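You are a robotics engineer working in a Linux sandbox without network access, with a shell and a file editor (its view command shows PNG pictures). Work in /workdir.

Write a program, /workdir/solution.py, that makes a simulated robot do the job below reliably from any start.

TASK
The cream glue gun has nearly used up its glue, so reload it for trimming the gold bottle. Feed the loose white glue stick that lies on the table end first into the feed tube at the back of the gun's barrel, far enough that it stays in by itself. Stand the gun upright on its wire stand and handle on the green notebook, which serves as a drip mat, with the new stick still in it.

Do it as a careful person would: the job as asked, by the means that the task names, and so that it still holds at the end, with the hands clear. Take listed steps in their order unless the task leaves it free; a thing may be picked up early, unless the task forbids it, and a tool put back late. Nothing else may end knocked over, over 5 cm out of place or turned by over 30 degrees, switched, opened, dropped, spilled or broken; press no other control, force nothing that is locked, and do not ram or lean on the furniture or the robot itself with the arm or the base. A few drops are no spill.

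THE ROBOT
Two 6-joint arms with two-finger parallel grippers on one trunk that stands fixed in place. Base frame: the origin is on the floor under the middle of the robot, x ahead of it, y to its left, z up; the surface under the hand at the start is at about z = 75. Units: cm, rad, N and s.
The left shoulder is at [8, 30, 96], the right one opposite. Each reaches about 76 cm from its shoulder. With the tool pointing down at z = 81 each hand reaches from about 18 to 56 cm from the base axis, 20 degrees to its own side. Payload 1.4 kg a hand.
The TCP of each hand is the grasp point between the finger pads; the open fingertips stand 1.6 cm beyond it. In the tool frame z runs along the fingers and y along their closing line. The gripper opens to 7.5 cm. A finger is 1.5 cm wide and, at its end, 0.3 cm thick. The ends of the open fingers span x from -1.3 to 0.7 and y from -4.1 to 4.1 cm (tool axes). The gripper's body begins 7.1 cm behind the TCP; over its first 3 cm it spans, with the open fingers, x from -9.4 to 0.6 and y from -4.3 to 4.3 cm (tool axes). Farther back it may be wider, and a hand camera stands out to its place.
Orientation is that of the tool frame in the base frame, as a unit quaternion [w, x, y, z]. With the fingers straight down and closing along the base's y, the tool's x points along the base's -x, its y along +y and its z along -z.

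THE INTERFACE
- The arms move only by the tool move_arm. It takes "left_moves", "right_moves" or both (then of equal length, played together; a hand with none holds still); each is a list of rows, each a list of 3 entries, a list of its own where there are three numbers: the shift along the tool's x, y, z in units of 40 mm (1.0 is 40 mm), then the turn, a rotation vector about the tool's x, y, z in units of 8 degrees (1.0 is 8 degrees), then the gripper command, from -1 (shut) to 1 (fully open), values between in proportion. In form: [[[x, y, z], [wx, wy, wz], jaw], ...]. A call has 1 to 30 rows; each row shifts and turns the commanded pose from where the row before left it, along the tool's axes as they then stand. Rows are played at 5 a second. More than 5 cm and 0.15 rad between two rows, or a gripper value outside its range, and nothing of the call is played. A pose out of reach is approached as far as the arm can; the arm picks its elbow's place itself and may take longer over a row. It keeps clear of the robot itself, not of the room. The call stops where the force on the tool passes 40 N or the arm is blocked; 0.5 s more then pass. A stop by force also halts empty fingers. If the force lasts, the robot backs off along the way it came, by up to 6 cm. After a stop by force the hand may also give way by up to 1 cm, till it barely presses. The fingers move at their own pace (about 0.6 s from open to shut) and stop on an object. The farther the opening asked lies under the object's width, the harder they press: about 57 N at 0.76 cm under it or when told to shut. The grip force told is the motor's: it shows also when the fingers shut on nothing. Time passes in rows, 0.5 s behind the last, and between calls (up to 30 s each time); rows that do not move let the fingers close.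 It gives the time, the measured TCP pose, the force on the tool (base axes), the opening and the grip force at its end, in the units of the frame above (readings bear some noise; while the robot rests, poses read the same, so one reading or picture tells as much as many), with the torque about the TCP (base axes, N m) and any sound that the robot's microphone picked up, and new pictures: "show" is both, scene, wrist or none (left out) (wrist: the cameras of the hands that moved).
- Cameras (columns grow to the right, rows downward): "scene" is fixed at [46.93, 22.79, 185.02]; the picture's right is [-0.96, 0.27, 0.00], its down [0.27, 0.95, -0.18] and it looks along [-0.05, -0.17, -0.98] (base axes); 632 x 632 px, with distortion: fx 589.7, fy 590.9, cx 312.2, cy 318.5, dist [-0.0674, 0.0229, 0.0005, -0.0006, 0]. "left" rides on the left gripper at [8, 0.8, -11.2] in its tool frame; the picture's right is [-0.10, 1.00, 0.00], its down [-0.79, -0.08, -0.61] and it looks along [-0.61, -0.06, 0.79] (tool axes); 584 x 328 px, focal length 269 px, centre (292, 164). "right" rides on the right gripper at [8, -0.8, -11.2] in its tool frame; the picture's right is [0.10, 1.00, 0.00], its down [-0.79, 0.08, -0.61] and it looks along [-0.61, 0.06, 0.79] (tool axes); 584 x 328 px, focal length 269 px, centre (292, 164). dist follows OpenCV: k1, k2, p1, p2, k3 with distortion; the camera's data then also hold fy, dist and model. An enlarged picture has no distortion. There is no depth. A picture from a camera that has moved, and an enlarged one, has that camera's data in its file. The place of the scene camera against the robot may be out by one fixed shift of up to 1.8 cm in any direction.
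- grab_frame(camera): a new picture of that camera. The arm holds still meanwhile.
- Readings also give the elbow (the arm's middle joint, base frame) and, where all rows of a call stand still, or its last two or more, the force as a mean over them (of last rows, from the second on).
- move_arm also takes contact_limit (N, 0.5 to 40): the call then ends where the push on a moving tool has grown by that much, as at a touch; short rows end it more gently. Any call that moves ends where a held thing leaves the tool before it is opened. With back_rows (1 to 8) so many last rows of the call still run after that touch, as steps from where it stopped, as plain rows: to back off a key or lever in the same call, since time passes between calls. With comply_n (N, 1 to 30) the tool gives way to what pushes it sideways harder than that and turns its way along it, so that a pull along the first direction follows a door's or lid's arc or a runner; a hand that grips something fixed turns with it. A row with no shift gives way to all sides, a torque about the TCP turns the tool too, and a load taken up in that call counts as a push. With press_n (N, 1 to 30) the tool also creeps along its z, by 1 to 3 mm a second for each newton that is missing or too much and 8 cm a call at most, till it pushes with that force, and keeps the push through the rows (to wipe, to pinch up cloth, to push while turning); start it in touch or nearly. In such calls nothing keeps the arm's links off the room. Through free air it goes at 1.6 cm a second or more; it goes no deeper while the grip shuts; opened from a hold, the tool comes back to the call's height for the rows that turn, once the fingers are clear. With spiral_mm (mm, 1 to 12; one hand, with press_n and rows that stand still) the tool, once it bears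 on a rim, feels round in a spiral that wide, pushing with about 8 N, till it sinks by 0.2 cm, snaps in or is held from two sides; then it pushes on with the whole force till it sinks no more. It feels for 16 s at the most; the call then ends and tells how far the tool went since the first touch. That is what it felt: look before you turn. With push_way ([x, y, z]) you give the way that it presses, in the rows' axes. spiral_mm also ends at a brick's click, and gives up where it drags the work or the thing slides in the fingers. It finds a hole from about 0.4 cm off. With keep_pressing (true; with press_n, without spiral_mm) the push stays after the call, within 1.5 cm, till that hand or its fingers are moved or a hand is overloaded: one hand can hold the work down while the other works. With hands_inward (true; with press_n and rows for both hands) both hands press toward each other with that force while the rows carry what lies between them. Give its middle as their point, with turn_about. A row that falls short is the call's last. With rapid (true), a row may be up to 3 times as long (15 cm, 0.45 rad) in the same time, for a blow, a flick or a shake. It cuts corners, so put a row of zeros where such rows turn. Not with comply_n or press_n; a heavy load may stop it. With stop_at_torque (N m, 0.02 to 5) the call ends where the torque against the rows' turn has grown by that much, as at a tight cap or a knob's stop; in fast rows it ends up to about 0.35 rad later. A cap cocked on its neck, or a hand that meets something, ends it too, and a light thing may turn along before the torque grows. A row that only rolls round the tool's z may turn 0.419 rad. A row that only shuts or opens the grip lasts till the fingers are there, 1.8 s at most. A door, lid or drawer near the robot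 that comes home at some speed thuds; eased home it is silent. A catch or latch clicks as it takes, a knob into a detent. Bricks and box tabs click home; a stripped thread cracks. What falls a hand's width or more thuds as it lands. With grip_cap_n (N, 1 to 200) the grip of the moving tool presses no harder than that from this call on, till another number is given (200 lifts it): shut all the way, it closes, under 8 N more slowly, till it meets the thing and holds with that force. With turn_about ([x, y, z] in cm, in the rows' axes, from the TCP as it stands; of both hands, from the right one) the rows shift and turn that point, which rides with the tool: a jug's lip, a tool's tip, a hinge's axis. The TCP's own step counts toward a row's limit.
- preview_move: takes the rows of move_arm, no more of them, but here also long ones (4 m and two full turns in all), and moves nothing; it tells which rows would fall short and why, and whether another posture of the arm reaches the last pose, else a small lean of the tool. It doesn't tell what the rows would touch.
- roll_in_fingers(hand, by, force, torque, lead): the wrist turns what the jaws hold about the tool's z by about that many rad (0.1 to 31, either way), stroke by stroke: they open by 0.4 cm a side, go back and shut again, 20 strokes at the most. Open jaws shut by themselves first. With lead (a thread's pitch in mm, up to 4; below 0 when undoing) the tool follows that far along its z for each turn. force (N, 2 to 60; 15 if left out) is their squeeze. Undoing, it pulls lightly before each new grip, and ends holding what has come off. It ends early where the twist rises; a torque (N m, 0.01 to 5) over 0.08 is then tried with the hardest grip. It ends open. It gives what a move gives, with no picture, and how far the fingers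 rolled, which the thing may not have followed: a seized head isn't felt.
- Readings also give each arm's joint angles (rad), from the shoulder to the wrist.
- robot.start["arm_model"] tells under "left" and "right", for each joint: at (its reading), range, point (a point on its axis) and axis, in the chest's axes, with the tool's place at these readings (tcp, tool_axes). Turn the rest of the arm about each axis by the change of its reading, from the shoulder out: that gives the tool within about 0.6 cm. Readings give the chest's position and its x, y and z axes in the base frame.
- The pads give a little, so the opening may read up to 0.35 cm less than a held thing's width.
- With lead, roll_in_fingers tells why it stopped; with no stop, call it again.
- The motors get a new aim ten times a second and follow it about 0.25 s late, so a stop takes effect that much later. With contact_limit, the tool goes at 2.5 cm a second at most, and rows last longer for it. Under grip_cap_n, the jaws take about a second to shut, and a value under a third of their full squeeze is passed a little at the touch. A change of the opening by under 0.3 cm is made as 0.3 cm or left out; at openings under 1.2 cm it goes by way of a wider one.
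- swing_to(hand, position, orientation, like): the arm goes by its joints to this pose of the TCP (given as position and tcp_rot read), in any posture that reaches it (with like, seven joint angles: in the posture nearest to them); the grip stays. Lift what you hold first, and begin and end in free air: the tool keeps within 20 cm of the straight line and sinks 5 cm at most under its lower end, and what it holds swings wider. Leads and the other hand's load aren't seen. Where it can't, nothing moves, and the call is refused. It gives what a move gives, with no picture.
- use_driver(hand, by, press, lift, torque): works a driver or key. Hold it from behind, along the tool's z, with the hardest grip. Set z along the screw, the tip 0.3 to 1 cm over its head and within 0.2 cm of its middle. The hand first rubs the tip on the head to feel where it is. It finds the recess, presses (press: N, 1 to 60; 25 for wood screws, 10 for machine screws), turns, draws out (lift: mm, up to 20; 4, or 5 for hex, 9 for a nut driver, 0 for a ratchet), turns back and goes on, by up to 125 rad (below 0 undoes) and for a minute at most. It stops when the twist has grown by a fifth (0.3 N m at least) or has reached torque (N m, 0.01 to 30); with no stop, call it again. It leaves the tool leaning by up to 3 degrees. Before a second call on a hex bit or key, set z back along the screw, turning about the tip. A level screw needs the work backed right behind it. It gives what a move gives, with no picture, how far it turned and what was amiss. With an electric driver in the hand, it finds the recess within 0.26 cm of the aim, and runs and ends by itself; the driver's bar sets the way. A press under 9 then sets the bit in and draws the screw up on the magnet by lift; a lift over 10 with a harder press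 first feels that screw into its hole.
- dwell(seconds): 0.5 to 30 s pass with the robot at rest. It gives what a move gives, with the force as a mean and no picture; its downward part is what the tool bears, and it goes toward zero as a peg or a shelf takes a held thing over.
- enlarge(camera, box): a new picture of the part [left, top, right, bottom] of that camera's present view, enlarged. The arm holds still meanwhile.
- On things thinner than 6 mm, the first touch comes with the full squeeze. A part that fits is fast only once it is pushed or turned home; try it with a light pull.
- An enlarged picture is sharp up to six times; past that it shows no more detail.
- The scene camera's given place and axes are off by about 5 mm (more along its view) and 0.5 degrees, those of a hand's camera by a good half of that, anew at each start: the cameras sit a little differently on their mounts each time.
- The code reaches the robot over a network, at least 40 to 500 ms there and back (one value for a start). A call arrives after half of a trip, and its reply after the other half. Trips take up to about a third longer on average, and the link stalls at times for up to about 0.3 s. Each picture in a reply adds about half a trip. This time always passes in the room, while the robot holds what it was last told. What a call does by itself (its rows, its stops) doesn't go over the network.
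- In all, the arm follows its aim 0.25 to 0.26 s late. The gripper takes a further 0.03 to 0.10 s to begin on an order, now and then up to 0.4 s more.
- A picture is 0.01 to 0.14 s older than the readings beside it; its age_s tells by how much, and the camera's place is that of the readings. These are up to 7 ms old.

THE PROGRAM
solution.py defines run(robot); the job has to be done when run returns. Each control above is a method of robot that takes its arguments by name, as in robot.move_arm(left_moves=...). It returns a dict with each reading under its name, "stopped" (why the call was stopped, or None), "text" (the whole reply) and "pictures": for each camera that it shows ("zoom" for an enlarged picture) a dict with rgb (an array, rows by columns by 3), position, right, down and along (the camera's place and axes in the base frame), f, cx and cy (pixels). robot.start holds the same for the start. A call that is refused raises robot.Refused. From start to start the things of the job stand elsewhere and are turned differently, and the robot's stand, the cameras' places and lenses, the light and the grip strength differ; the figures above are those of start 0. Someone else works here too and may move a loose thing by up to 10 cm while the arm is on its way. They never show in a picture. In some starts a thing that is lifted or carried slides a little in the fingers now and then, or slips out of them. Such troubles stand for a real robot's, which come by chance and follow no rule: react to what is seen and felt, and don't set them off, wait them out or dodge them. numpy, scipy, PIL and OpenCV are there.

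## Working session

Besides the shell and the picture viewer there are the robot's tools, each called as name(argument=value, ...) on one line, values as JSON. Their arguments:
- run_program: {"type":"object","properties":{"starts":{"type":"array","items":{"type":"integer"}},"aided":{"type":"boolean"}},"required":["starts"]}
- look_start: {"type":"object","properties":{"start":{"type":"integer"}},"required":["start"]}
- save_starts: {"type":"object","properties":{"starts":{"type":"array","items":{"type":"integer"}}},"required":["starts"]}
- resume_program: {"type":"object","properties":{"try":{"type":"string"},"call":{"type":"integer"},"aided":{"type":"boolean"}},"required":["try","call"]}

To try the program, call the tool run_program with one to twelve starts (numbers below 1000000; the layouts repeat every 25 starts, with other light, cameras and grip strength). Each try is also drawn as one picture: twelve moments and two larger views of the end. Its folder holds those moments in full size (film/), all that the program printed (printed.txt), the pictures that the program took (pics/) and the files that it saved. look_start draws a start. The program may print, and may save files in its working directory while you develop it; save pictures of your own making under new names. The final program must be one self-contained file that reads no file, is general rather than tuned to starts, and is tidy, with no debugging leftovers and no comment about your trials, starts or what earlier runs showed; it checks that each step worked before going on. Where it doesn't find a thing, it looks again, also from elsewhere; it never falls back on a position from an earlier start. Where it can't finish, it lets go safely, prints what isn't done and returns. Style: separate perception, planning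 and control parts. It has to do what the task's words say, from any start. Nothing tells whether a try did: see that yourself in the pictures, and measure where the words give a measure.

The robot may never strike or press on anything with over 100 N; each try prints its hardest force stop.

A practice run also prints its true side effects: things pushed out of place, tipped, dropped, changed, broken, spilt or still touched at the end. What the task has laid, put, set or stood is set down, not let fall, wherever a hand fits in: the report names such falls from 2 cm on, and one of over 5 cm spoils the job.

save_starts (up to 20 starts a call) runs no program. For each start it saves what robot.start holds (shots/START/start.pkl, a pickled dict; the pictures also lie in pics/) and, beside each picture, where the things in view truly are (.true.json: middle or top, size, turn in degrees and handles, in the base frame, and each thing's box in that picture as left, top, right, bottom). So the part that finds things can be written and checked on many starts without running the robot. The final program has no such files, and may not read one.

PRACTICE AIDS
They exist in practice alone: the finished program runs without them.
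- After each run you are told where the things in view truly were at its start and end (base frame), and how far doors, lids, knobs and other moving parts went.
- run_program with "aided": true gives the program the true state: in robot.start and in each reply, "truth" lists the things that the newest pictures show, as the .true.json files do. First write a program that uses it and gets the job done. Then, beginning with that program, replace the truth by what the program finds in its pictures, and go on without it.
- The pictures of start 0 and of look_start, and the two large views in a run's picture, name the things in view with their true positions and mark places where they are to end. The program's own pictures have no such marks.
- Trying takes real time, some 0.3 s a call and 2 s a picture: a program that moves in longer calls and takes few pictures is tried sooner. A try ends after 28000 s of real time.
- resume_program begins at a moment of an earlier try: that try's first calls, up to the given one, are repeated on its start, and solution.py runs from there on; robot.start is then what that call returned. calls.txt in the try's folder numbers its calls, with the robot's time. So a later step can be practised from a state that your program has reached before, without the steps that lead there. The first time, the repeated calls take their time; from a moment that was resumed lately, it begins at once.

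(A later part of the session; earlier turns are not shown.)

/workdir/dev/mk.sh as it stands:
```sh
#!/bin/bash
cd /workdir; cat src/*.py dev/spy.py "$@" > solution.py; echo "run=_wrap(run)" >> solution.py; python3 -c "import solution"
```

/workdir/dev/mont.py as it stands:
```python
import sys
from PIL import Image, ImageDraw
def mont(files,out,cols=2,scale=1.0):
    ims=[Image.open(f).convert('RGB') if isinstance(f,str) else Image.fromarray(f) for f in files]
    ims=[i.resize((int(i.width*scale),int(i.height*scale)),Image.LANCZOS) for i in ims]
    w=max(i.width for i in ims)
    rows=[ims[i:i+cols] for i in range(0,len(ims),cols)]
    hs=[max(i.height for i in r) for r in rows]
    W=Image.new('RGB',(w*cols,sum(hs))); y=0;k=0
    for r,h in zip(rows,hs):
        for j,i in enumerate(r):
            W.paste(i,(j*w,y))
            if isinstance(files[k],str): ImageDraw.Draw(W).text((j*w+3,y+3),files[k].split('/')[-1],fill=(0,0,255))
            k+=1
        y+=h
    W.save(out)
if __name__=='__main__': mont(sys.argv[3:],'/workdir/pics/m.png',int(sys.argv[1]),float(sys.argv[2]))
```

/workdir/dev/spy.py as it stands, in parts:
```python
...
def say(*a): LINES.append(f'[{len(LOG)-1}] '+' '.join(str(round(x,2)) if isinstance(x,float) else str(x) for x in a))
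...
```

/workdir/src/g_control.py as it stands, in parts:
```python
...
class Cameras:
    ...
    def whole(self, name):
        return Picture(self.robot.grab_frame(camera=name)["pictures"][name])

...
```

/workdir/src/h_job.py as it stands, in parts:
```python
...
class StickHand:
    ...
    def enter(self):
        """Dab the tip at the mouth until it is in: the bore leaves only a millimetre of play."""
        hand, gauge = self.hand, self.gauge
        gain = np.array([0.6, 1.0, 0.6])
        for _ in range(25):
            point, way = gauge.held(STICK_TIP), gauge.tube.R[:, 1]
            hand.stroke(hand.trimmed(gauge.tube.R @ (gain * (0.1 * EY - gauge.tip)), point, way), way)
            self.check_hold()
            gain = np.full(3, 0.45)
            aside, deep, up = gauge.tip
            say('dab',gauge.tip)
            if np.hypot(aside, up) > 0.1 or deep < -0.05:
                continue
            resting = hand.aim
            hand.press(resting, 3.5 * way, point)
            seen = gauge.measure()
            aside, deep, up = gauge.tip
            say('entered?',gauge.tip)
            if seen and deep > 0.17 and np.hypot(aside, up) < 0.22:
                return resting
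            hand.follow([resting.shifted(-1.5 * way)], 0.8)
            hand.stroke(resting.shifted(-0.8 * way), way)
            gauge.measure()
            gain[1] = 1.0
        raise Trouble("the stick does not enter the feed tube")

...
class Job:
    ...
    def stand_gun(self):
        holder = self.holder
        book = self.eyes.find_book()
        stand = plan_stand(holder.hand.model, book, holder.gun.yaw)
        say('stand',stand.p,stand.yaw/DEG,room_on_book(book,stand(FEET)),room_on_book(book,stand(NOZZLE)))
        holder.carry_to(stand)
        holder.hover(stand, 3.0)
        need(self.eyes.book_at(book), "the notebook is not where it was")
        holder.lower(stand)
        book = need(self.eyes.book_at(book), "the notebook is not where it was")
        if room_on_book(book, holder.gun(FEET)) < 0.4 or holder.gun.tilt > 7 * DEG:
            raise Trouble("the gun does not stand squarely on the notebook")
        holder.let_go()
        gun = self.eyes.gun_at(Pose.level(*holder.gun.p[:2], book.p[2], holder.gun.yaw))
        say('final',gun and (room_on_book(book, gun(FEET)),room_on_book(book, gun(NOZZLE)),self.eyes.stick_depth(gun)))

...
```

```bash
cd /workdir && cat src/c_track.py src/d1_find.py
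```

```text
# ======================================================================================
# Perception: pictures, colours, and fitting a shape's outline
# ======================================================================================

class Picture:
    """A camera picture with the place and lens that took it."""

    def __init__(self, data):
        self.rgb = np.asarray(data["rgb"])
        axes = np.column_stack([data["right"], data["down"], data["along"]])
        self.pose = Pose(data["position"], Rotation.from_matrix(axes).as_matrix())
        self.focal = np.array([data["f"], data.get("fy") or data["f"]], float)
        self.centre = np.array([data["cx"], data["cy"]], float) - 0.5
        self.dist = np.array(data["dist"], float) if data.get("dist") is not None else None
        self.size = np.array(self.rgb.shape[1::-1])

    def moved(self, motion):
        """The same picture, as if taken from a place moved by this much."""
        twin = copy(self)
        twin.pose = motion @ self.pose
        return twin

    def project(self, points):
        local = (np.asarray(points, float) - self.pose.p) @ self.pose.R
        depth = np.maximum(local[..., 2], 0.5)
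        x, y = local[..., 0] / depth, local[..., 1] / depth
        if self.dist is not None:
            k1, k2, p1, p2, k3 = self.dist
            r2 = np.minimum(x * x + y * y, 2.0)
            gain = 1 + r2 * (k1 + r2 * (k2 + r2 * k3))
            x, y = (x * gain + 2 * p1 * x * y + p2 * (r2 + 2 * x * x),
                    y * gain + p1 * (r2 + 2 * y * y) + 2 * p2 * x * y)
        return np.stack([x, y], axis=-1) * self.focal + self.centre

    def scale(self, points):
        """Pixels to the cm at these points."""
        return self.focal[0] / np.maximum((points - self.pose.p) @ self.pose.R[:, 2], 0.5)

    def shows(self, pixels, border=2):
        return ((pixels >= border) & (pixels <= self.size - 1 - border)).all(axis=-1)


def sample(image, pixels, outside=None):
    """The image's values at these pixels; beyond its border the nearest ones, or `outside`."""
    flat = np.asarray(pixels, np.float32).reshape(-1, 2)
    count, width = len(flat), 1024
    grid = np.zeros((count // width + 1, width, 2), np.float32)
    grid.reshape(-1, 2)[:count] = np.clip(flat, -9, 9999)
    mode = cv2.BORDER_REPLICATE if outside is None else cv2.BORDER_CONSTANT
    values = cv2.remap(image, grid, None, cv2.INTER_LINEAR, borderMode=mode, borderValue=outside or 0)
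    return values.reshape(-1, *image.shape[2:])[:count].reshape(*pixels.shape[:-1], *image.shape[2:])


def ramp(value, low, high):
    return np.clip((value - low) / (high - low), 0, 1)


def tones(rgb):
    """Log brightness, green against red, and blue against red."""
    logs = np.log(np.asarray(rgb, np.float32) + 12)
    return np.stack([logs.mean(axis=-1), logs[..., 1] - logs[..., 0], logs[..., 2] - logs[..., 0]], axis=-1)


def greenness(tone):
    return ramp(np.minimum(tone[..., 1], tone[..., 1] - tone[..., 2]), 0.1, 0.22)


def outline(parts, pose, picture, spacing):
    """Points on the visible outline of each part: own place, outward normal in the picture, part."""
    eye = pose.inverse()(picture.pose.p)
    places, normals, owners = [], [], []
    for index, part in enumerate(parts):
        world = pose(part.points)
        if part.colour is None or ((world - picture.pose.p) @ picture.pose.R[:, 2]).min() < 1.0:
            continue
        pixels = picture.project(world)
        first = cv2.convexHull(pixels.astype(np.float32), returnPoints=False)[:, 0]
        second = np.roll(first, -1)
        sides = pixels[second] - pixels[first]
        lengths = np.linalg.norm(sides, axis=1) / picture.scale(world[first]) + 1e-9
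        ends = np.cumsum(lengths)
        step = spacing * (0.5 if part.colour in ("black", "white") else 1.0)
        marks = np.arange(step / 2, ends[-1], step)
        side = np.searchsorted(ends, marks)
        share = (1 - (ends[side] - marks) / lengths[side])[:, None]
        place = part.points[first[side]] * (1 - share) + part.points[second[side]] * share
        normal = unit(sides[side][:, ::-1] * [1, -1])
        normal *= np.sign(np.sum(normal * (pixels[first[side]] - pixels.mean(axis=0)), axis=1))[:, None]
        keep = picture.shows(picture.project(pose(place)))
        for other in parts:
            if other is not part and keep.any():
                alike = other.colour == part.colour
                probe = place[keep] + unit(place[keep] - eye) * (30.0 if alike else -0.4)
                keep[keep] = ~other.hides(eye, probe, 0.1 if alike else 0.0)
        places.append(place[keep])
        normals.append(normal[keep])
        owners.append(np.full(keep.sum(), index))
    if not places:
        return np.zeros((0, 3)), np.zeros((0, 2)), np.zeros(0, int)
    return np.vstack(places), np.vstack(normals), np.concatenate(owners)


def edge_likeness(colours, far_in, inner, outer, far_out):
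    """How much four tones in a row look like the rim of a part of this colour."""
    near, far = outer - inner, far_out - far_in
    rise, fall = np.minimum(near, far), -np.maximum(near, far)
    black_rim = ramp(rise[..., 0], 0.05, 0.6) * ramp(inner[..., 0], np.log(125), np.log(85))
    on_wood = ramp(fall[..., 1], 0.02, 0.2)
    on_green = greenness(outer) * (1 - greenness(inner))
    on_cream = 0.9 * ramp(fall[..., 2], 0.01, 0.08) * (colours == "white")
    on_lighter = 0.9 * ramp(rise[..., 0], 0.02, 0.2) * ramp(rise[..., 1], 0.3, 0.2)
    on_darker = 0.6 * ramp(fall[..., 0], 0.05, 0.5)
    pale_rim = np.max([on_wood, on_green, on_cream, on_lighter, on_darker], axis=0)
    pale_rim = pale_rim * ramp(inner[..., 0], np.log(55), np.log(80)) * (1 - greenness(far_in))
    green_rim = greenness(inner) * (1 - greenness(outer))
    return np.select([colours == "black", colours == "green"], [black_rim, green_rim], pale_rim)


class Outline:
    """A shape's expected outline in one picture."""

    def __init__(self, parts, pose, picture, spacing):
        self.picture = picture
        self.places, self.normals, self.owners = outline(parts, pose, picture, spacing)
        self.pixels = picture.project(pose(self.places))
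        self.scale = picture.scale(pose(self.places))
        self.colours = np.array([part.colour for part in parts])[self.owners, None]
        self.across = (self.normals * self.scale[:, None])[:, None]


def steps_along(directions, reaches, step):
    """A grid of shifts along these directions, each as far as its reach to either side."""
    marks = [np.arange(-round(reach / step), round(reach / step) + 1) * step for reach in reaches]
    return np.stack(np.meshgrid(*marks), axis=-1).reshape(-1, len(marks)) @ np.array(directions)


def slide_outline(parts, pose, picture, shifts, step, end=None):
    """The pose shifted by that one of `shifts` (`step` cm apart) at which the outline meets most edges.

    With `end`, only the outline at that y of the shape counts.
    """
    rim = Outline(parts, pose, picture, max(2 * step, 0.3))
    if len(rim.places) < 8:
        return pose
    scale = np.median(rim.scale)
    image = tones(cv2.GaussianBlur(picture.rgb.astype(np.float32), (0, 0), max(0.7, 0.5 * step * scale)))
    spots = picture.project(pose(rim.places)[:, None] + shifts)
    gap = max(step, 1.5 / scale)
    likeness = edge_likeness(rim.colours, *(sample(image, spots + k * gap * rim.across) for k in (-1.5, -1, 1, 1.5)))
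    far = np.sum(shifts ** 2, axis=1)
    if end is not None:
        likeness *= np.abs(rim.places[:, 1:2] - end) < 0.5
    score = (likeness * picture.shows(spots)).mean(axis=0) * (1 - 0.2 * far / far.max())
    return pose.shifted(shifts[score.argmax()])


class EdgeProbes(Outline):
    """Short lines across a shape's expected outline, with how much each spot looks like its edge."""

    STEPS = 20

    def __init__(self, parts, pose, picture, reach, spacing=0.3):
        super().__init__(parts, pose, picture, spacing)
        self.offsets = np.linspace(-reach, reach, 2 * self.STEPS + 1)
        self.strength = np.zeros((len(self.places), len(self.offsets)))
        if len(self.places):
            self._measure(reach / self.STEPS, spacing)

    def _measure(self, step, spacing):
        typical = np.median(self.scale)
        blur = max(0.7, 0.6 * step * typical)
        image = cv2.GaussianBlur(self.picture.rgb.astype(np.float32), (0, 0), blur)
        along = self.across[..., ::-1] * [1, -1]
        spots = self.pixels[:, None] + self.offsets[None, :, None] * self.across
        gap = 1.6 * np.hypot(blur, 0.8) / typical

        def colour_at(shift):
            return np.mean([sample(image, spots + shift * gap * self.across + k * spacing * along)
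                            for k in (-0.15, 0.0, 0.15)], axis=0)

        likeness = edge_likeness(self.colours, *(tones(colour_at(shift)) for shift in (-2.2, -1, 1, 2.2)))
        steepness = np.linalg.norm(colour_at(1 / 3) - colour_at(-1 / 3), axis=-1)
        span = 2 * int(1.5 * gap / step) + 1
        crest = (steepness / (ndimage.maximum_filter1d(steepness, max(span, 3), axis=1) + 1e-6)) ** 3
        self.strength = likeness * crest * self.picture.shows(spots)

    def expected(self, pose):
        """Where on each line the outline lies for this pose (cm, outward)."""
        moved = self.picture.project(pose(self.places)) - self.pixels
        return np.sum(moved * self.normals, axis=-1) / self.scale

    def pull(self, pose, window):
        """For each line: where the edge nearest to the outline lies, and how sure that is."""
        nearness = np.exp(-0.5 * ((self.offsets - self.expected(pose)[:, None]) / window) ** 2)
        weighted = self.strength * nearness
        best = self.offsets[weighted.argmax(axis=1)]
        step = self.offsets[1] - self.offsets[0]
        width = np.maximum(2.5 * step, 3.0 / self.scale)[:, None]
        mass = self.strength ** 2 * (np.abs(self.offsets - best[:, None]) <= width) + 1e-12
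        return (mass * self.offsets).sum(axis=1) / mass.sum(axis=1), weighted.max(axis=1)


@dataclass
class Fit:
    pose: Pose
    support: list       # for each picture: how well each outline point lies on an edge
    owners: list        # for each picture: the part that each outline point belongs to

    def quality(self, picture=0, part=None):
        chosen = self.support[picture] if part is None else self.support[picture][self.owners[picture] == part]
        return float(chosen.sum() / max(len(chosen), 8))


def fit_outline(parts, pose, pictures, freedom, reaches, about=(0, 0, 0), prior=None):
    """Move a shape until its outline lies on the edges in the pictures.

    `freedom` tells how far it may be from `prior` (from its first pose if there is none): shifts
    along its own axes, then turns round them about the point `about`. `reaches` are the widths
    of the search, round by round.
    """
    about = np.asarray(about, float)
    prior = prior or pose
    stiffness = np.diag(1 / np.maximum(freedom, 1e-5) ** 2)

    def nudged(base, twist):
        return base @ Pose(twist[:3]).turned(twist[3:], about + twist[:3])

    for reach in reaches:
        probes = [EdgeProbes(parts, pose, picture, reach) for picture in pictures]
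        for window in np.array([0.6, 0.45, 0.35, 0.25, 0.25]) * reach:
            away = prior.inverse() @ pose
            matrix = stiffness.copy()
            vector = -stiffness @ np.concatenate([away(about) - about, turn_vector(away.R)])
            for probe in probes:
                if not len(probe.places):
                    continue
                now = probe.expected(pose)
                slopes = np.column_stack([(probe.expected(nudged(pose, 1e-4 * e)) - now) / 1e-4
                                          for e in np.eye(6)])
                found, sure = probe.pull(pose, window)
                weights = (sure / (0.03 + window)) ** 2
                matrix += slopes.T @ (slopes * weights[:, None])
                vector += slopes.T @ (weights * (found - now))
            pose = nudged(pose, np.linalg.solve(matrix, vector))
    support = [probe.pull(pose, 0.3 * reaches[-1])[1] if len(probe.places) else np.zeros(0) for probe in probes]
    return Fit(pose, support, [probe.owners for probe in probes])


# ======================================================================================
# Perception: finding the things of the job
# ======================================================================================

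WORK_AREA = np.array([[24.0, -60.0], [88.0, 62.0]])


class Colours:
    """How much each pixel looks like wood, something pale, something dark, or the green cover."""

    def __init__(self, picture):
        tone = tones(cv2.GaussianBlur(picture.rgb.astype(np.float32), (0, 0), 0.7))
        brown = (tone[..., 1] < -0.2) & (tone[..., 2] < tone[..., 1] - 0.12)
        off = tone - np.median(tone[brown] if brown.mean() > 0.02 else tone.reshape(-1, 3), axis=0)
        self.green = greenness(tone)
        self.wood = ramp(off[..., 1], 0.25, 0.15) * brown
        self.dark = ramp(off[..., 0], -0.1, -0.45)
        self.pale = (ramp(off[..., 1], 0.1, 0.25) * ramp(off[..., 2], 0.25, 0.45) * ramp(off[..., 0], -0.1, 0.15)
                     * (1 - self.green))


def sweep(picture, marks, turns, cell, count):
    """The `count` best places and turns on the table for a pattern of marks.

    A mark is a colour map, points of the thing, and a weight for that colour being found there.
    """
    pad = int(np.ceil(max(np.abs(points).max() for _, points, _ in marks) * 1.5 / cell))
    xs, ys = (np.arange(low - pad * cell, high + pad * cell, cell) for low, high in WORK_AREA.T)
    ground = np.stack([*np.meshgrid(xs, ys, indexing="ij"), np.full((len(xs), len(ys)), TABLE_Z)], axis=-1)
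    rows, columns = len(xs) - 2 * pad, len(ys) - 2 * pad
    scores = np.zeros((len(turns), rows, columns), np.float32)
    for image, points, weight in marks:
        levels = np.floor(points[:, 2])
        for level in np.unique(levels):
            layer = points[levels == level]
            plan = sample(image.astype(np.float32), picture.project(ground + EZ * layer[:, 2].mean()), outside=0)
            plan *= weight / len(points)
            for score, angle in zip(scores, turns):
                for i, j in np.round(layer @ turn(EZ * angle).T[:, :2] / cell).astype(int) + pad:
                    score += plan[i:i + rows, j:j + columns]
    best = scores.max(axis=0)
    found = []
    for _ in range(count):
        i, j = np.unravel_index(best.argmax(), best.shape)
        found.append(Pose.level(xs[i + pad], ys[j + pad], TABLE_Z, turns[scores[:, i, j].argmax()]))
        best[max(i - pad // 2, 0):i + pad // 2, max(j - pad // 2, 0):j + pad // 2] = -np.inf
    return found


def beside(points, *shifts):
    return np.vstack([points + EX * shift for shift in shifts])


def gun_guesses(picture):
    colours = Colours(picture)
    spine = np.vstack([MOUTH + np.outer(np.arange(2, 14, 1.5), BORE), np.linspace([0, -6, 2], [0, -2.5, 5.3], 4)])
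    black_bits = np.array([part.points.mean(axis=0) for part in (COLLAR, NOZZLE_SLEEVE, CORD_SLEEVE)])
    marks = [(colours.pale, beside(spine, -0.8, 0.8), 1.3), (colours.pale, beside(spine, -3.3, 3.3), -1.0),
             (ndimage.maximum_filter(colours.dark, 5), black_bits, 0.6)]
    return sweep(picture, marks, np.arange(0, 360, 5) * DEG, 0.4, 3)


def stick_guesses(picture):
    colours = Colours(picture)
    spine = np.outer(np.linspace(-4.4, 4.4, 9), EY) + EZ * STICK_RADIUS
    past_ends = np.outer([-6.6, -5.9, 5.9, 6.6], EY) + EZ * STICK_RADIUS
    marks = [(colours.pale, spine, 1.2), (colours.pale, beside(spine, -1.2, 1.2), -1.0), (colours.pale, past_ends, -0.6)]
    return [pose.shifted(EZ * STICK_RADIUS) for pose in sweep(picture, marks, np.arange(0, 180, 5) * DEG, 0.3, 4)]


def book_guesses(picture):
    colours = Colours(picture)
    grid = steps_along([EX, EY], [1, 1], 1 / 4)
    rim = grid[np.abs(grid).max(axis=1) > 0.99]
    cover, border = (grid * [*(BOOK_HALF - 0.6), 0], rim * [*(BOOK_HALF + 0.8), 0])
    marks = [(colours.green - 2 * colours.wood, cover + EZ * BOOK_HEIGHT, 1.0),
             (colours.green - 0.1 * colours.wood, border + EZ * BOOK_HEIGHT, -1.5)]
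    return [pose.shifted(EZ * BOOK_HEIGHT) for pose in sweep(picture, marks, np.arange(0, 180, 4) * DEG, 0.5, 1)]


def gun_from_above(picture, expected, reach=1.5, swing=0.0, lean=0.0, parts=GUN):
    """The gun in a picture from above: up to `reach` cm aside, `swing` rad turned, `lean` rad tilted."""
    fits = []
    for twist in steps_along([expected.R[:, 0], expected.R[:, 1], EZ], [lean, lean, swing], 8 * DEG):
        pose = expected.turned(twist, expected(GUN_HOLD))
        pose = slide_outline(parts, pose, picture, steps_along([EX, EY], [reach, reach], 0.35), 0.35)
        fits.append(fit_outline(parts, pose, [picture], [2, 2, 0, lean, lean, 0.2], (1, 0.7, 0.5, 0.25), GUN_HOLD))
    return max(fits, key=Fit.quality)


def gun_from_hand(picture, expected, reach, prior=None):
    """The gun in the picture of a hand's camera, whose axes may be some degrees off."""
    fits = []
    for shift in steps_along([picture.pose.R[:, 2]], [0.6 * reach], 1.5):
        across = steps_along(picture.pose.R.T[:2], [reach, reach], 0.25)
        pose = slide_outline(GUN, expected.shifted(shift), picture, across, 0.25)
        fits.append(fit_outline(GUN, pose, [picture], [2] * 3 + [0.06] * 3, (1, 0.7, 0.5, 0.25), GUN_HOLD,
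                                prior or expected))
    return max(fits, key=Fit.quality)


def lying_stick(picture, expected, reach=0.8, play=0.0):
    """The stick on the table, up to `reach` cm aside; `play` is how far the camera's height may be off."""
    shifts = steps_along([EX, EY], [reach, reach], 0.15)
    pose = slide_outline(STICK, expected, picture, shifts, 0.2)
    return fit_outline(STICK, pose, [picture], [1, 1, play, 0.04 * play, 0, 0.2], (0.9, 0.9, 0.6, 0.4, 0.25))


def lying_book(picture, expected):
    return fit_outline(BOOK, expected, [picture], [0.5, 0.5, 0, 0, 0, 0.05], (1.2, 0.8, 0.5))


def is_plain_rod(picture, stick):
    """Whether what lies there is pale and smooth all along, and ends where the stick would."""
    spine = np.outer(np.linspace(-4.3, 4.3, 60), EY)
    pixels = picture.project(stick(np.array([spine + EX * x for x in (-0.3, 0, 0.3)])))
    roughness = np.median(np.abs(np.diff(tones(sample(picture.rgb, pixels))[..., 0], axis=1)))
    pale = Colours(picture).pale.astype(np.float32)
    beyond = sample(pale, picture.project(stick(np.outer([-6, 6], EY))))
    say('rod',roughness*100,sample(pale, pixels).mean(),beyond)
    return roughness < 0.035 and sample(pale, pixels).mean() > 0.6 and beyond.min() < 0.5


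def green_match(picture, book):
    """Near 1 where the cover's green fills this outline, as far as it shows, and lies nowhere round it."""
    colours = Colours(picture)
    spots = steps_along([EX, EY], BOOK_HALF + 3, 0.4)
    room = (BOOK_HALF - np.abs(spots[:, :2])).min(axis=1)
    green, wood = (sample(image.astype(np.float32), picture.project(book(spots)), outside=0)
                   for image in (colours.green, colours.wood))
    right = green[room > 0].sum()
    return right / (right + green[room < -0.8].sum() + wood[room > 0.8].sum() + 10)
```

```bash
cd /workdir && cat src/d2_feed.py src/e_arm.py src/f_plan.py dev/spy.py dev/lib.py
```

```text
class FeedGauge:
    """Measures the held stick against the feed tube, with the scene camera and the hand's camera.

    Each camera sees the tube's collar and the stick at once, so neither's true place need be known.
    """

    def __init__(self, cameras, hand, gun, held):
        self.cameras, self.hand = cameras, hand
        self.gun = gun                  # as the scene camera has it
        self.held = held                # the stick in the tool's axes
        self.skew = Pose([0, 0, 0])     # takes the hand's readings to the scene camera's frame
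        self.locked = False

    @property
    def tube(self):
        """The tube's mouth, in the frame of the hand's readings."""
        return self.skew.inverse() @ self.gun @ TUBE

    @property
    def tip(self):
        """The stick's tip now, in the tube's axes: aside, deep, up."""
        return (self.tube.inverse() @ self.hand.pose @ self.held)(STICK_TIP)

    def measure(self):
        """Takes new pictures; tells whether they showed both the stick and the collar."""
        scene = self.cameras.close_up("scene", self.gun(MOUTH), 5)
        landmarks = self.tube([EY, -5 * EY, -13.5 * EZ])
        wrist = self.cameras.close_up(self.hand.side, landmarks, 1.5 if self.locked else 3)
        self.locked = (self.locked and self._fit(scene, wrist, False)) or self._fit(scene, wrist, True)
        return self.locked

    def _fit(self, scene, wrist, search):
        gun = gun_from_above(scene, self.gun, 3.0 if search else 1.2).pose
        collar = fit_outline([COLLAR], gun, [scene], [0.3, 0.3, 0, 0, 0, 0], (0.8, 0.4, 0.2))
        seen = gun_from_hand(wrist, self.skew.inverse() @ collar.pose, 3.5 if search else 1.0, collar.pose)
        near_collar = fit_outline([COLLAR], seen.pose, [wrist], [0.1] * 3 + [0] * 3, (0.2, 0.12))
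        skew = collar.pose @ near_collar.pose.inverse()
        wrist = wrist.moved(skew)
        if seen.quality() > 0.6:
            self.gun, self.skew = collar.pose, skew

        stick = skew @ self.hand.pose @ self.held
        if search:
            stick = slide_outline(STICK, stick, wrist, steps_along(stick.R.T, [0.6, 2.0, 0.8], 0.12), 0.12)
            stick = fit_outline(STICK, stick, [wrist], [0.3, 0.3, 0.3, 0.07, 0, 0.03], (0.3, 0.2)).pose
        sight = unit(stick(STICK_TIP) - wrist.pose.p)
        stick = slide_outline(STICK, stick, scene, steps_along([sight], [1.2 if search else 0.3], 0.06), 0.06)
        tip_shows = (collar.pose.inverse()(stick(STICK_TIP)) - MOUTH) @ BORE < -0.4
        freedom = [0.3, 0.3 * tip_shows, 0.3, 0.07, 0, 0.07]
        fit = fit_outline(STICK, stick, [scene, wrist], freedom, (0.25, 0.2, 0.15), STICK_TIP)
        say('gauge',search,[round(q,2) for q in(seen.quality(),collar.quality(), near_collar.quality(),fit.quality(0), fit.quality(1))])
        if min(collar.quality(), near_collar.quality()) < 0.5 or min(fit.quality(0), fit.quality(1)) < 0.35:
            return False
        self.held = (skew @ self.hand.pose).inverse() @ fit.pose
        return True


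class Eyes:
    """Finds the things of the job, and looks again where one does not show."""

    def __init__(self, cameras):
        self.cameras = cameras

    def _search(self, name, guesses, confirm):
        for camera in self.cameras.viewpoints():
            for guess in guesses(self.cameras.whole(camera)):
                pose = confirm(guess, camera)
                if pose is not None:
                    return pose
        raise Trouble(f"the {name} is nowhere to be seen")

    def find_gun(self):
        def ranked(picture):
            fits = [gun_from_above(picture, guess) for guess in gun_guesses(picture)]
            return [fit.pose for fit in sorted(fits, key=Fit.quality, reverse=True)[:2]]

        return self._search("standing glue gun", ranked, self.gun_at)

    def find_stick(self):
        return self._search("glue stick", stick_guesses, self.stick_at)

    def find_book(self):
        return self._search("notebook", book_guesses, self.book_at)

    def gun_at(self, expected, camera="scene"):
        """The free-standing gun, if it is about there."""
        picture = self.cameras.close_up(camera, expected(GUN_ENDS), 4)
        fit = gun_from_above(picture, expected, 2.0, 8 * DEG)
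        say('gun_at',fit.quality(),fit.quality(part=0))
        return fit.pose if fit.quality() > 0.35 and fit.quality(part=GUN.index(COLLAR)) > 0.4 else None

    def stick_at(self, expected, camera="scene"):
        """The lying stick, if it is about there."""
        near = camera != "scene"
        picture = self.cameras.close_up(camera, expected([STICK_TIP, -STICK_TIP]), 3.5)
        fit = lying_stick(picture, expected, 3.0 if near else 1.0, 1.0 if near else 0.0)
        say('stick_at',camera,fit.quality(),fit.pose.p,fit.pose.yaw/DEG)
        return fit.pose if fit.quality() > 0.5 and is_plain_rod(picture, fit.pose) else None

    def book_at(self, expected, camera="scene"):
        """The notebook, if it is about there."""
        picture = self.cameras.close_up(camera, expected(BOOK[0].points), 3)
        fit = lying_book(picture, expected)
        say('book_at',fit.quality(),fit.pose.p,fit.pose.yaw/DEG,green_match(picture, fit.pose))
        return fit.pose if fit.quality() > 0.2 and green_match(picture, fit.pose) > 0.93 else None

    def gun_ahead(self, side, expected, upright):
        """The standing gun as the hand in front of its nozzle sees it."""
        picture = self.cameras.close_up(side, expected([MOUTH + EZ, FEET[0], FEET[1], NOZZLE]), 3)
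        fit = gun_from_hand(picture, expected, 3.0, upright)
        say('gun_ahead',fit.quality(),fit.pose(GUN_HOLD)-upright(GUN_HOLD),turn_vector(fit.pose.R)/DEG)
        return fit.pose if fit.quality() > 0.3 else None

    def held_gun(self, expected, extras):
        """The gun in the hand, from above; `extras` are the fed stick and the gripper that hides its front."""
        picture = self.cameras.close_up("scene", expected(GUN_ENDS[:2]), 8)
        parts = GUN + extras
        fit = gun_from_above(picture, expected, 3.0, 0, 3.9 * DEG, parts)
        if fit.quality() < 0.6:
            fit = gun_from_above(picture, expected, 4.0, 8 * DEG, 12.1 * DEG, parts)
        say('held_gun',fit.quality(),fit.pose([0,2.33,6.4]),fit.pose.yaw/DEG,fit.pose.tilt/DEG,fit.pose.R[2,:2]/DEG,gt())
        return fit.pose if fit.quality() > 0.42 else None

    def stick_depth(self, gun):
        """How deep the stick sits in the gun, going by how far it stands out; None if it is not there."""
        depths = np.arange(0, BORE_DEPTH + 0.7, 0.1)
        tube = gun @ TUBE
        picture = self.cameras.close_up("scene", tube([[0, 0, 0], -2 * STICK_TIP]), 3)
        stick = tube @ Pose(2 * EY - STICK_TIP)
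        stick = fit_outline(STICK, stick, [picture], [0.2, 0, 0, 0, 0, 0.05], (0.6, 0.4, 0.2), STICK_TIP).pose
        stick = slide_outline(STICK, stick, picture, np.outer(depths - 2, tube.R[:, 1]), 0.1, end=-STICK_HALF)
        fit = fit_outline(STICK, stick, [picture], [0.1, 0.2, 0, 0, 0, 0.02], (0.25, 0.2))
        depth = tube.inverse()(fit.pose(STICK_TIP))[1]
        say('stick_depth',fit.quality(),depth)
        return depth if fit.quality() > 0.3 else None


# ======================================================================================
# Planning: what an arm can reach
# ======================================================================================

class ArmModel:
    """Kinematics of one arm: base yaw, three pitch joints, wrist yaw and roll."""

    LEAST_BEND = 0.25

    def __init__(self, model, chest):
        used = np.linalg.norm(model["axis"], axis=1) > 0.5
        self.rest = np.array(model["at"])[used]
        self.limits = np.array(model["range"])[used]
        self.points = chest(np.array(model["point"])[used])
        self.axes = unit(np.array(model["axis"])[used]) @ chest.R.T
        self.tool = chest @ Pose(model["tcp"], Rotation.from_matrix(np.array(model["tool_axes"]).T).as_matrix())
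        wrist = self.points[5] + self.axes[5] * ((self.points[4] - self.points[5]) @ self.axes[5])
        self.wrist_in_tool = self.tool.inverse()(wrist)
        ahead = np.cross(self.axes[1], EZ)
        self.rest_bearing = np.arctan2(ahead[1], ahead[0])
        flat = np.array([[(p - self.points[0]) @ ahead, p[2]] for p in (*self.points[1:4], wrist)])
        links = np.diff(flat, axis=0)
        self.shoulder = flat[0]
        self.lengths = np.linalg.norm(links, axis=1)
        self.rest_slopes = np.arctan2(links[:, 0], links[:, 1])
        self.rest_slopes[1:] %= 2 * np.pi
        straight = self.rest[2] - (self.rest_slopes[1] - self.rest_slopes[0])
        self.limits[2, 0] = straight + self.LEAST_BEND

    def forward(self, joints):
        """The tool's pose, and a point and the direction of each joint's axis."""
        motion, points, axes = Pose([0, 0, 0]), [], []
        for point, axis, change in zip(self.points, self.axes, joints - self.rest):
            points.append(motion(point))
            axes.append(motion.R @ axis)
            motion = motion @ Pose([0, 0, 0]).turned(axis * change, point)
        return motion @ self.tool, np.array(points), np.array(axes)

    def inverse(self, pose):
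        """The joint angles for this pose; for one too far off, those of the stretched arm."""
        wrist, pointing = pose(self.wrist_in_tool), pose.R[:, 2]
        out = (wrist - self.points[0]) * [1, 1, 0]
        last_slope = np.pi - np.arctan2(pointing @ unit(out), -pointing[2])
        span = (np.array([np.linalg.norm(out), wrist[2]]) - self.shoulder
                - self.lengths[2] * np.array([np.sin(last_slope), np.cos(last_slope)]))
        upper, lower = self.lengths[:2]
        bend = np.arccos(np.clip((span @ span - upper ** 2 - lower ** 2) / (2 * upper * lower), -1, 1))
        slope = np.arctan2(*span) - np.arctan2(lower * np.sin(bend), upper + lower * np.cos(bend))
        joints = self.rest.copy()
        joints[0] += (np.arctan2(out[1], out[0]) - self.rest_bearing) * self.axes[0, 2]
        joints[1:4] += np.diff(np.array([slope, slope + bend, last_slope]) - self.rest_slopes, prepend=0)
        for joint, column in ((4, 2), (5, 0)):
            reached, _, axes = self.forward(joints)
            axis, have, want = axes[joint], reached.R[:, column], pose.R[:, column]
            joints[joint] += np.arctan2(np.cross(have, want) @ axis, have @ want - (have @ axis) * (want @ axis))
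        return joints

    def margin(self, *poses):
        """The least room that any joint has left at these poses (below 0: out of reach)."""
        joints = np.array([self.inverse(pose) for pose in poses])
        return min((joints - self.limits[:, 0]).min(), (self.limits[:, 1] - joints).min())

    def limited(self, joints):
        return np.clip(joints, self.limits[:, 0], self.limits[:, 1])

    def in_reach(self, pose):
        """This pose, drawn toward the shoulder or pushed away from it as far as the joints need."""
        inward = unit((self.points[0] - pose(self.wrist_in_tool)) * [1, 1, 0])
        options = [pose.shifted(inward * shift) for shift in sorted(np.arange(-10, 25, 0.5), key=abs)]
        return next((option for option in options if self.margin(option) > 0.1), pose)

    def jacobian(self, joints, point):
        """How a point that rides with the tool, and the tool's axes, move with each joint."""
        _, points, axes = self.forward(joints)
        return np.vstack([np.cross(axes, point - points).T, axes.T])

    def route(self, start, goal):
        """Poses from start to goal: the straight way if that is in reach, else the way by the joints."""
        shares = np.linspace(0, 1, 13)[1:]
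        straight = [start.toward(goal, share) for share in shares]
        steps = np.diff([self.inverse(pose) for pose in [start] + straight], axis=0)
        if self.margin(*straight) > min(0.02, self.margin(start, goal) - 0.01) and np.abs(steps).max() < 0.6:
            return [goal]
        first, last = self.inverse(start), self.inverse(goal)
        return [self.forward(first + share * (last - first))[0] for share in shares[:-1]] + [goal]


# ======================================================================================
# Planning: grasps and places
# ======================================================================================

def best(options, what):
    """The choice with the highest score among (score, choice) pairs."""
    if not options:
        raise Trouble(f"{what} is out of reach")
    return max(options, key=lambda option: option[0])[1]


def lookout(arm, home, place):
    """Poses high over the table: 0 is well out of the scene camera's way, the others look at the table."""
    outward = EY * np.sign(home.p[1])
    ahead, aside = ((-8, 14), (-2, -2), (4, -18), (8, 2))[place]
    return arm.in_reach(home.shifted(EX * ahead + outward * aside + EZ * 16).turned(-EY * (0.8 if place else 0.3)))


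def held_stick(lean):
    """The stick in the tool's axes, with the fingers leaning toward its tip."""
    along = np.array([np.cos(lean), 0, np.sin(lean)])
    return Pose([0, 0, 1.1], np.column_stack([EY, along, np.cross(EY, along)]))


@dataclass
class StickGrasp:
    heading: float      # of the end that will go in
    roll: float
    held: Pose

    def tool(self, stick):
        yaw = self.heading + wrapped(stick.yaw - self.heading, np.pi)
        return Pose(stick.p, turn(EZ * yaw) @ turn(EY * self.roll)) @ self.held.inverse()


def plan_stick_grasp(arm, stick, gun, opening):
    """A grasp across the stick's middle that leaves one end free and in the hand camera's view."""
    hand = np.vstack([gripper_points(opening), CAMERA_POINTS])
    options = []
    for end, roll, lean in product((0, np.pi), range(-24, 25, 6), (28, 20, 12)):
        grasp = StickGrasp(stick.yaw + end, roll * DEG, held_stick(lean * DEG))
        tool = grasp.tool(stick)
        reach = arm.margin(tool.shifted(-EZ), tool.shifted(5 * EZ))
        swept = gun.inverse()(np.vstack([tool(hand) + EZ * height for height in (0, 2, 4)]))
        room = min(part.clearance(swept) for part in GUN)
        if reach > 0.03 and room > 0:
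            options.append((6 * min(reach, 0.3) + 1.5 * min(room, 2.5) - 0.04 * abs(roll) + 0.06 * lean
                            - 0.03 * tool(arm.wrist_in_tool)[0], grasp))
    return best(options, "the glue stick")


def gun_grip(swing=0.0):
    """The tool in the gun's axes: from over the nozzle, with a finger on either side of the barrel."""
    return Pose(GUN_HOLD, turn(EZ * swing) @ axes_from([0, -np.sin(65 * DEG), -np.cos(65 * DEG)], EY))


def feed_pose(tube, held, roll, tip):
    """The tool with the stick along the bore and its tip at this place (tube axes)."""
    return tube @ Pose(np.asarray(tip) - STICK_TIP, turn(EY * roll)) @ held.inverse()


def plan_feed_roll(arm, tube, held):
    """How far the feeding hand is rolled round the bore, so that its camera looks on from the side."""
    options = []
    for roll in np.array([-75, -65, -55, 55, 65, 75]) * DEG:
        reach = arm.margin(*(feed_pose(tube, held, roll, EY * depth) for depth in (-3, 7)))
        toward_robot = (tube.R @ turn(EY * roll))[0, 2] < 0
        if reach > 0.1:
            options.append((min(reach, 0.4) + toward_robot - 0.2 * abs(abs(roll) - 65 * DEG), roll))
    return best(options, "the feed tube")


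def plan_gun_swing(arm, gun):
    """The least angle off the gun's plane at which the hand reaches it; the gun turns by that when gripped."""
    options = []
    for swing in np.arange(-30, 31, 2) * DEG:
        reach = arm.margin(gun @ gun_grip(swing))
        if reach > 0.08:
            options.append((min(reach, 0.3) - 0.8 * abs(swing), swing))
    return best(options, "the glue gun")


def room_on_book(book, points):
    """How far inside the notebook's edge the outermost of these points lies."""
    return (BOOK_HALF - np.abs(book.inverse()(np.atleast_2d(points))[:, :2])).min()


def plan_stand(arm, book, heading):
    """Where the gun is to stand: feet well on the notebook, nozzle over it, the hand on the robot's side."""
    options = []
    for yaw, middle in product(np.arange(0, 360, 4) * DEG, (1.6, 2.4, 3.2, 3.9)):
        gun = book @ Pose.level(0, 0, 0, yaw) @ Pose(-EY * middle)
        feet, nozzle = room_on_book(book, gun(FEET)), room_on_book(book, gun(NOZZLE))
        if feet < 1.0 or gun.R[0, 1] > -0.3:
            continue
        tool = gun @ gun_grip()
        reach = arm.margin(tool.shifted(-2 * EZ), tool.shifted(9 * EZ).turned(-0.2 * gun.R[:, 0]))
        if reach > 0.03:
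            options.append((min(feet, 2.2) + 0.7 * min(nozzle, 1.3) + 6 * min(reach, 0.3)
                            - 0.2 * abs(wrapped(gun.yaw - heading)), gun))
    return best(options, "the notebook")



# ---- development only: log every reply ----
import pickle as _pk, traceback as _tb
np.set_printoptions(precision=2,suppress=True,linewidth=200)
LOG=[]; TAG=['']; TRUTH={}; LINES=[]
def say(*a): LINES.append(f'[{len(LOG)-1}] '+' '.join(str(round(x,2)) if isinstance(x,float) else str(x) for x in a))
class Spy:
    def __init__(s,r):
        s._r=r; s.start=r.start; s.Refused=r.Refused; s._note('start',r.start)
    def _note(s,n,rep):
        LOG.append((TAG[0] or n,rep)); TAG[0]=''
        for t in rep.get('truth') or []: TRUTH[t['name']]=t
        if rep.get('stopped'): say('STOPPED',rep['stopped'])
        for l in rep.get('text','').split('\n'):
            if 'out of reach' in l or 'sound' in l or 'heard' in l: say('TEXT',l)
    def __getattr__(s,n):
        def f(**kw):
            rep=getattr(s._r,n)(**kw); s._note(n+':'+kw.get('camera',''),rep); return rep
        return f
_play0=Hand._play
def _play(self,aims):
    ok=_play0(self,aims); LOG[-1][1]['_aim']=(self.side,self.aim.p,self.aim.R); return ok
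Hand._play=_play
def gt():
    t=TRUTH.get('glue gun'); return t and (t['centre'],t['yaw']+90,t['tilt'])
def tag(t): TAG[0]=t
def _wrap(fn):
    def run(robot):
        try: fn(Spy(robot))
        except Exception: print(_tb.format_exc()[-900:])
        finally:
            _pk.dump(LOG,open('log.pkl','wb')); open('log.txt','w').write('\n'.join(LINES)+'\n')
    return run
import glob,pickle,sys,json,time
sys.path.insert(0,'/workdir/dev')
exec(compile(''.join(open(f).read() for f in sorted(glob.glob('/workdir/src/*.py'))),'/workdir/solution_all.py','exec'))
from mont import mont
np.set_printoptions(precision=2,suppress=True,linewidth=200)
def draw(pic,items,scale=1.0):
    im=cv2.resize(pic.rgb,None,fx=scale,fy=scale,interpolation=cv2.INTER_CUBIC)
    for parts,pose in items:
        pl,n,o=outline(parts,pose,pic,.2)
        for u,k in zip((pic.project(pose(pl))+.5)*scale-.5,o):
            cv2.circle(im,(int(u[0]*16),int(u[1]*16)),14,{'black':(0,255,0),'cream':(0,0,255),'white':(255,0,255)}.get(parts[k].colour,(0,255,255)),-1,cv2.LINE_AA,4)
    return im
def load(run): return pickle.load(open(glob.glob(f'/workdir/runs/{run}*/log.pkl')[0],'rb'))
def tr(rep,name):
    for t in rep.get('truth') or []:
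        if t['name']==name: return t
def say(*a): print(*a)
def pose_at(L,i,side):
    r=[x for n,x in L[:i+1] if side+'_position' in x][-1]; w,x,y,z=r[side+'_tcp_rot']
    return Pose(r[side+'_position'],Rotation.from_quat([x,y,z,w]).as_matrix())
def pic_at(L,i): return Picture(list(L[i][1]['pictures'].values())[0])
def models(st):
    chest=Pose(st["chest position"],np.array(st["chest axes"]).T); return [ArmModel(st['arm_model'][s],chest) for s in('left','right')]
```

```bash
cd /workdir && ls runs runs/011_start0 && sed -n 60,200p runs/011_start0/log.txt | cut -c1-150
```

```text
runs:
002_start0
003_start0
004_start0
005_start2
006_start0
006_start6
007_start1
007_start2
007_start4
007_start6
007_start7
007_start8
008_start2
008_start6
008_start8
009_start6
009_start8
010_start8
011_start0
011_start6

runs/011_start0:
calls.txt
film
film.png
log.pkl
log.txt
pics
printed.txt
solution.py
[120] dab [ 0.06  0.08 -0.08]
[123] gauge False [0.72, 0.73, 0.74, 0.59, 0.68]
[123] entered? [-0.    0.09 -0.04]
[127] gauge False [0.83, 0.95, 0.97, 0.65, 0.73]
[128] dab [-0.03  0.04  0.05]
[131] gauge False [0.73, 0.73, 0.73, 0.59, 0.6]
[131] entered? [-0.05  0.09 -0.01]
[135] gauge False [0.83, 0.96, 0.97, 0.65, 0.73]
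[136] dab [0.05 0.06 0.06]
[139] gauge False [0.72, 0.73, 0.75, 0.58, 0.64]
[139] entered? [-0.    0.14 -0.01]
[143] gauge False [0.82, 0.96, 0.97, 0.64, 0.74]
[144] dab [-0.05 -0.03 -0.23]
[145] dab [-0.04  0.08 -0.01]
[148] gauge False [0.73, 0.73, 0.74, 0.59, 0.67]
[148] entered? [-0.05  0.09 -0.04]
[152] gauge False [0.82, 0.95, 0.96, 0.65, 0.75]
[153] dab [ 0.13 -0.04  0.18]
[154] dab [0.12 0.   0.08]
[155] dab [-0.06  0.01 -0.1 ]
[156] dab [-0.1   0.05  0.  ]
[163] TROUBLE the stick does not enter the feed tube
[165] stick_at scene 0.98 [ 50.56 -28.64  75.55] 0.25
[165] rod 0.34337044 1.0 [0. 0.]
[165] grasp 0.25 0.0 [0.88 0.   0.47]
[169] stick_at right 0.99 [ 49.88 -26.89  75.5 ] 1.67
[169] rod 0.28715134 1.0 [0. 0.]
[173] stick_at right 0.99 [ 49.96 -26.89  75.54] 1.64
[173] rod 0.26435852 1.0 [0. 0.]
[176] stick_at right 0.99 [ 49.97 -26.91  75.53] 1.62
[176] rod 0.12788773 1.0 [0. 0.]
[176] down -0.13 0.12 0.1
[179] held_gun 0.85 [56.21 -8.98 81.43] 1.88 1.04 [-1.02 -0.23] ([56.0, -7.7, 81.4], 2.0, 1)
[186] gauge True [0.83, 0.95, 0.96, 0.88, 0.75]
[186] tip [-3.77 -3.39  1.43] [ 4.29 -0.23  3.52] [ 0.88 -0.01  0.48]
[190] gauge False [0.84, 0.95, 0.97, 0.69, 0.8]
[190] tip [ 0.35 -2.    0.7 ] 0.44
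[193] gauge False [0.81, 0.95, 0.97, 0.64, 0.75]
[193] tip [-0.1  -0.74 -0.08] 0.5
[194] dab [ 0.06 -0.03 -0.12]
[195] dab [-0.05  0.03  0.  ]
[198] gauge False [0.7, 0.72, 0.74, 0.59, 0.64]
[198] entered? [-0.03  0.09 -0.02]
[202] gauge False [0.79, 0.95, 0.96, 0.64, 0.71]
[203] dab [0.1  0.12 0.02]
[206] gauge False [0.72, 0.73, 0.74, 0.57, 0.6]
[206] entered? [-0.    0.19 -0.  ]
[208] push 4.0 0.05 0.19 1.0
[210] push 6.0 0.21 0.27 1.0
[212] push 8.0 0.46 0.44 1.0
[214] push 10.0 0.71 0.61 1.0
[216] push 12.0 1.16 0.98 1.0
[218] push 14.0 1.9 1.64 1.0
[220] push 14.0 2.58 2.32 1.0
[222] push 14.0 3.28 3.02 1.0
[224] push 14.0 4.01 3.75 1.0
[226] push 14.0 4.37 4.11 1.0
[234] held_gun 0.7 [56.11 -8.96 81.5 ] 1.74 1.09 [-1.07 -0.25] ([55.9, -7.7, 81.4], 1.0, 1)
[235] stick_depth 0.55 3.98
[240] book_at 0.66 [54.15 33.55 76.3 ] 163.7 0.99476343
[240] stand [56.38 35.84 76.3 ] 135.7 2.26 0.76
[245] held_gun 0.52 [53.53 33.79 90.43] 134.64 0.84 [-0.84 -0.08] ([53.3, 34.4, 91.2], 134.0, 0)
[248] held_gun 0.47 [54.79 34.14 85.62] 135.68 0.27 [0.27 0.05] ([54.6, 34.7, 86.4], 135.0, 1)
[249] book_at 0.4 [54.15 33.63 76.3 ] 163.45 0.9797416
[250] lower [ 0.4  -0.09  2.79] [ 3.4  -1.22  0.58]
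[251] lower [-0.05  0.12  1.94] [ 1.92 -1.35  1.28]
[252] lower [-0.01 -0.01  1.37] [-0.24 -0.13 -0.51]
[253] lower [-0.05 -0.01  0.64] [ 0.58  0.04 -0.64]
[254] lower [-0.01  0.1  -0.1 ] [ 0.28 -0.15 -0.45]
[255] lower [ 0.07 -0.03 -0.72] [-1.61  0.68 -1.1 ]
[256] lower [ 0.41  0.07 -0.77] [ 1.59 -0.88 -1.83]
[257] lower [ 0.39 -0.06 -0.81] [ 8.15 -2.7  -2.4 ]
[258] lower [ 0.45  0.03 -0.84] [ 3.54 -0.84 -4.23]
[259] held_gun 0.48 [55.12 34.26 82.79] 136.21 0.88 [-0.59 -0.65] ([55.0, 35.0, 82.8], 136.0, 0)
[260] book_at 0.42 [54.16 33.62 76.3 ] 163.53 0.9703334
[267] gun_at 0.59 0.67
[268] stick_depth 0.2 3.94
[268] final (np.float64(2.0326134873982182), np.float64(0.8317465467436804), None)
```

```bash
cd /workdir && python3 - <<'E'
p='src/h_job.py'; s=open(p).read()
s=s.replace("if seen and deep > 0.17 and np.hypot(aside, up) < 0.22:","if seen and deep > 0.03 and np.hypot(aside, up) < (0.22 if deep > 0.17 else 0.11):")
s=s.replace("""        say('final',gun and""","""        self.eyes.cameras.whole("scene")
        say('final',gun and""")
open(p,'w').write(s)
E
dev/mk.sh dev/none.py; grep -n "entered\|dab" runs/011_start0/log.txt | head -40; cat runs/011_start6/log.txt | cut -c1-130
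```

```text
23:[55] dab [ 0.03 -0.01 -0.  ]
25:[58] entered? [ 0.    0.17 -0.01]
27:[63] dab [ 0.3  -0.01 -0.06]
28:[64] dab [0.34 0.   0.14]
29:[65] dab [0.12 0.01 0.09]
30:[66] dab [ 0.11  0.08 -0.26]
31:[67] dab [-0.06  0.05  0.08]
32:[68] dab [ 0.03  0.14 -0.03]
34:[71] entered? [-0.04  0.14 -0.03]
36:[76] dab [ 0.03  0.08 -0.01]
38:[79] entered? [-0.01  0.1  -0.03]
40:[84] dab [-0.06  0.02 -0.25]
41:[85] dab [0.05 0.06 0.09]
42:[86] dab [0.14 0.11 0.05]
43:[87] dab [-0.02  0.07 -0.  ]
45:[90] entered? [-0.07  0.15 -0.  ]
47:[95] dab [0.02 0.05 0.01]
49:[98] entered? [-0.04  0.13  0.02]
51:[103] dab [-0.05  0.02  0.12]
52:[104] dab [-0.03 -0.03  0.01]
54:[107] entered? [-0.08  0.13  0.  ]
56:[112] dab [-0.05 -0.03 -0.07]
58:[115] entered? [-0.04  0.06 -0.02]
60:[120] dab [ 0.06  0.08 -0.08]
62:[123] entered? [-0.    0.09 -0.04]
64:[128] dab [-0.03  0.04  0.05]
66:[131] entered? [-0.05  0.09 -0.01]
68:[136] dab [0.05 0.06 0.06]
70:[139] entered? [-0.    0.14 -0.01]
72:[144] dab [-0.05 -0.03 -0.23]
73:[145] dab [-0.04  0.08 -0.01]
75:[148] entered? [-0.05  0.09 -0.04]
77:[153] dab [ 0.13 -0.04  0.18]
78:[154] dab [0.12 0.   0.08]
79:[155] dab [-0.06  0.01 -0.1 ]
80:[156] dab [-0.1   0.05  0.  ]
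99:[194] dab [ 0.06 -0.03 -0.12]
100:[195] dab [-0.05  0.03  0.  ]
102:[198] entered? [-0.03  0.09 -0.02]
104:[203] dab [0.1  0.12 0.02]
[5] gun_at 0.59 0.96
[10] gun_ahead 0.54 [ 1.23 -0.83 -0.89] [ 2.1  -1.49 -1.47]
[14] gun_ahead 0.46 [ 1.39 -1.   -0.7 ] [ 1.65 -1.38 -1.33]
[17] held_gun 0.79 [60.86 -6.62 81.38] -0.79 0.61 [0.25 0.56] ([62.0, -7.3, 81.4], 0.0, 0)
[20] held_gun 0.78 [60.83 -6.95 81.42] 10.99 9.47 [-9.29  1.58] ([61.9, -7.6, 81.6], 12.0, 10)
[22] held_gun 0.81 [59.83 -7.07 81.44] 11.36 0.33 [0.32 0.04] ([61.0, -7.7, 81.5], 12.0, 1)
[24] stick_at scene 0.85 [ 53.65 -26.32  75.55] -0.23
[24] rod 0.7561207 0.84444445 [0. 0.]
[24] grasp -0.23 0.0 [0.88 0.   0.47]
[29] stick_at right 0.99 [ 55.17 -26.9   74.69] 1.65
[29] rod 0.32644272 1.0 [0. 0.]
[32] stick_at right 0.99 [ 54.94 -27.02  74.53] 1.7
[32] rod 0.3276825 1.0 [0. 0.]
[36] stick_at right 0.99 [ 55.   -26.89  74.37] 1.78
[36] rod 0.3437519 1.0 [0. 0.]
[36] down 0.16 -0.04 1.44
[39] held_gun 0.79 [59.84 -7.05 81.4 ] 11.57 0.5 [0.41 0.29] ([61.0, -7.7, 81.4], 12.0, 0)
[45] gauge True [0.64, 0.99, 0.74, 0.6, 0.7]
[45] tip [-4.36 -1.2   1.37] [3.66 0.09 4.7 ] [0.88 0.01 0.47]
[49] gauge False [0.86, 0.98, 0.96, 0.66, 0.79]
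[49] tip [ 0.19 -1.61  0.76] 0.43
[52] gauge False [0.8, 0.98, 0.96, 0.57, 0.77]
[52] tip [ 0.01 -0.68 -0.08] 0.16
[53] dab [ 0.09  0.04 -0.01]
[56] gauge False [0.72, 0.77, 0.77, 0.51, 0.6]
[56] entered? [-0.02  0.38  0.01]
[58] push 4.0 0.11 0.25 0.99
[60] push 6.0 0.43 0.49 0.99
[62] push 8.0 1.48 1.46 0.99
[64] push 8.0 2.36 2.34 0.99
[66] push 8.0 3.23 3.21 0.99
[68] push 8.0 3.85 3.83 0.99
[70] push 8.0 3.96 3.94 0.99
[78] held_gun 0.69 [59.58 -7.12 81.46] 11.02 1.08 [0.8  0.72] ([60.8, -7.8, 81.4], 12.0, 0)
[79] stick_depth 0.68 4.02
[84] book_at 0.53 [58.88 32.64 76.3 ] 90.49 0.99393594
[84] stand [61.71 31.16 76.3 ] 62.49 2.26 0.76
[89] held_gun 0.68 [58.63 32.41 89.32] 65.76 8.76 [-0.3   8.72] ([59.5, 31.3, 89.6], 66.0, 8)
[91] held_gun 0.68 [59.49 32.4  85.79] 63.05 0.92 [0.51 0.77] ([60.3, 31.2, 86.2], 63.0, 0)
[92] book_at 0.33 [58.88 32.33 76.3 ] 91.04 0.9787117
[93] lower [-0.03  0.08  2.49] [ 1.17  0.77 -1.54]
[94] lower [ 0.03 -0.04  1.9 ] [ 1.62  0.64 -1.01]
[95] lower [-0.05  0.06  1.2 ] [ 2.25  0.09 -1.09]
[96] lower [-0.03 -0.12  0.43] [ 2.26 -0.2  -0.53]
[97] lower [-0.02 -0.06 -0.26] [ 2.85  0.12 -0.79]
[98] lower [ 0.27 -0.03 -0.2 ] [ 4.89  0.82 -2.63]
[99] held_gun 0.66 [59.8  32.33 82.86] 62.25 1.43 [ 0.83 -1.16] ([60.8, 31.3, 83.0], 62.0, 2)
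[100] book_at 0.35 [58.88 32.45 76.3 ] 91.58 0.9739792
[107] gun_at 0.63 0.39
[107] final None
```

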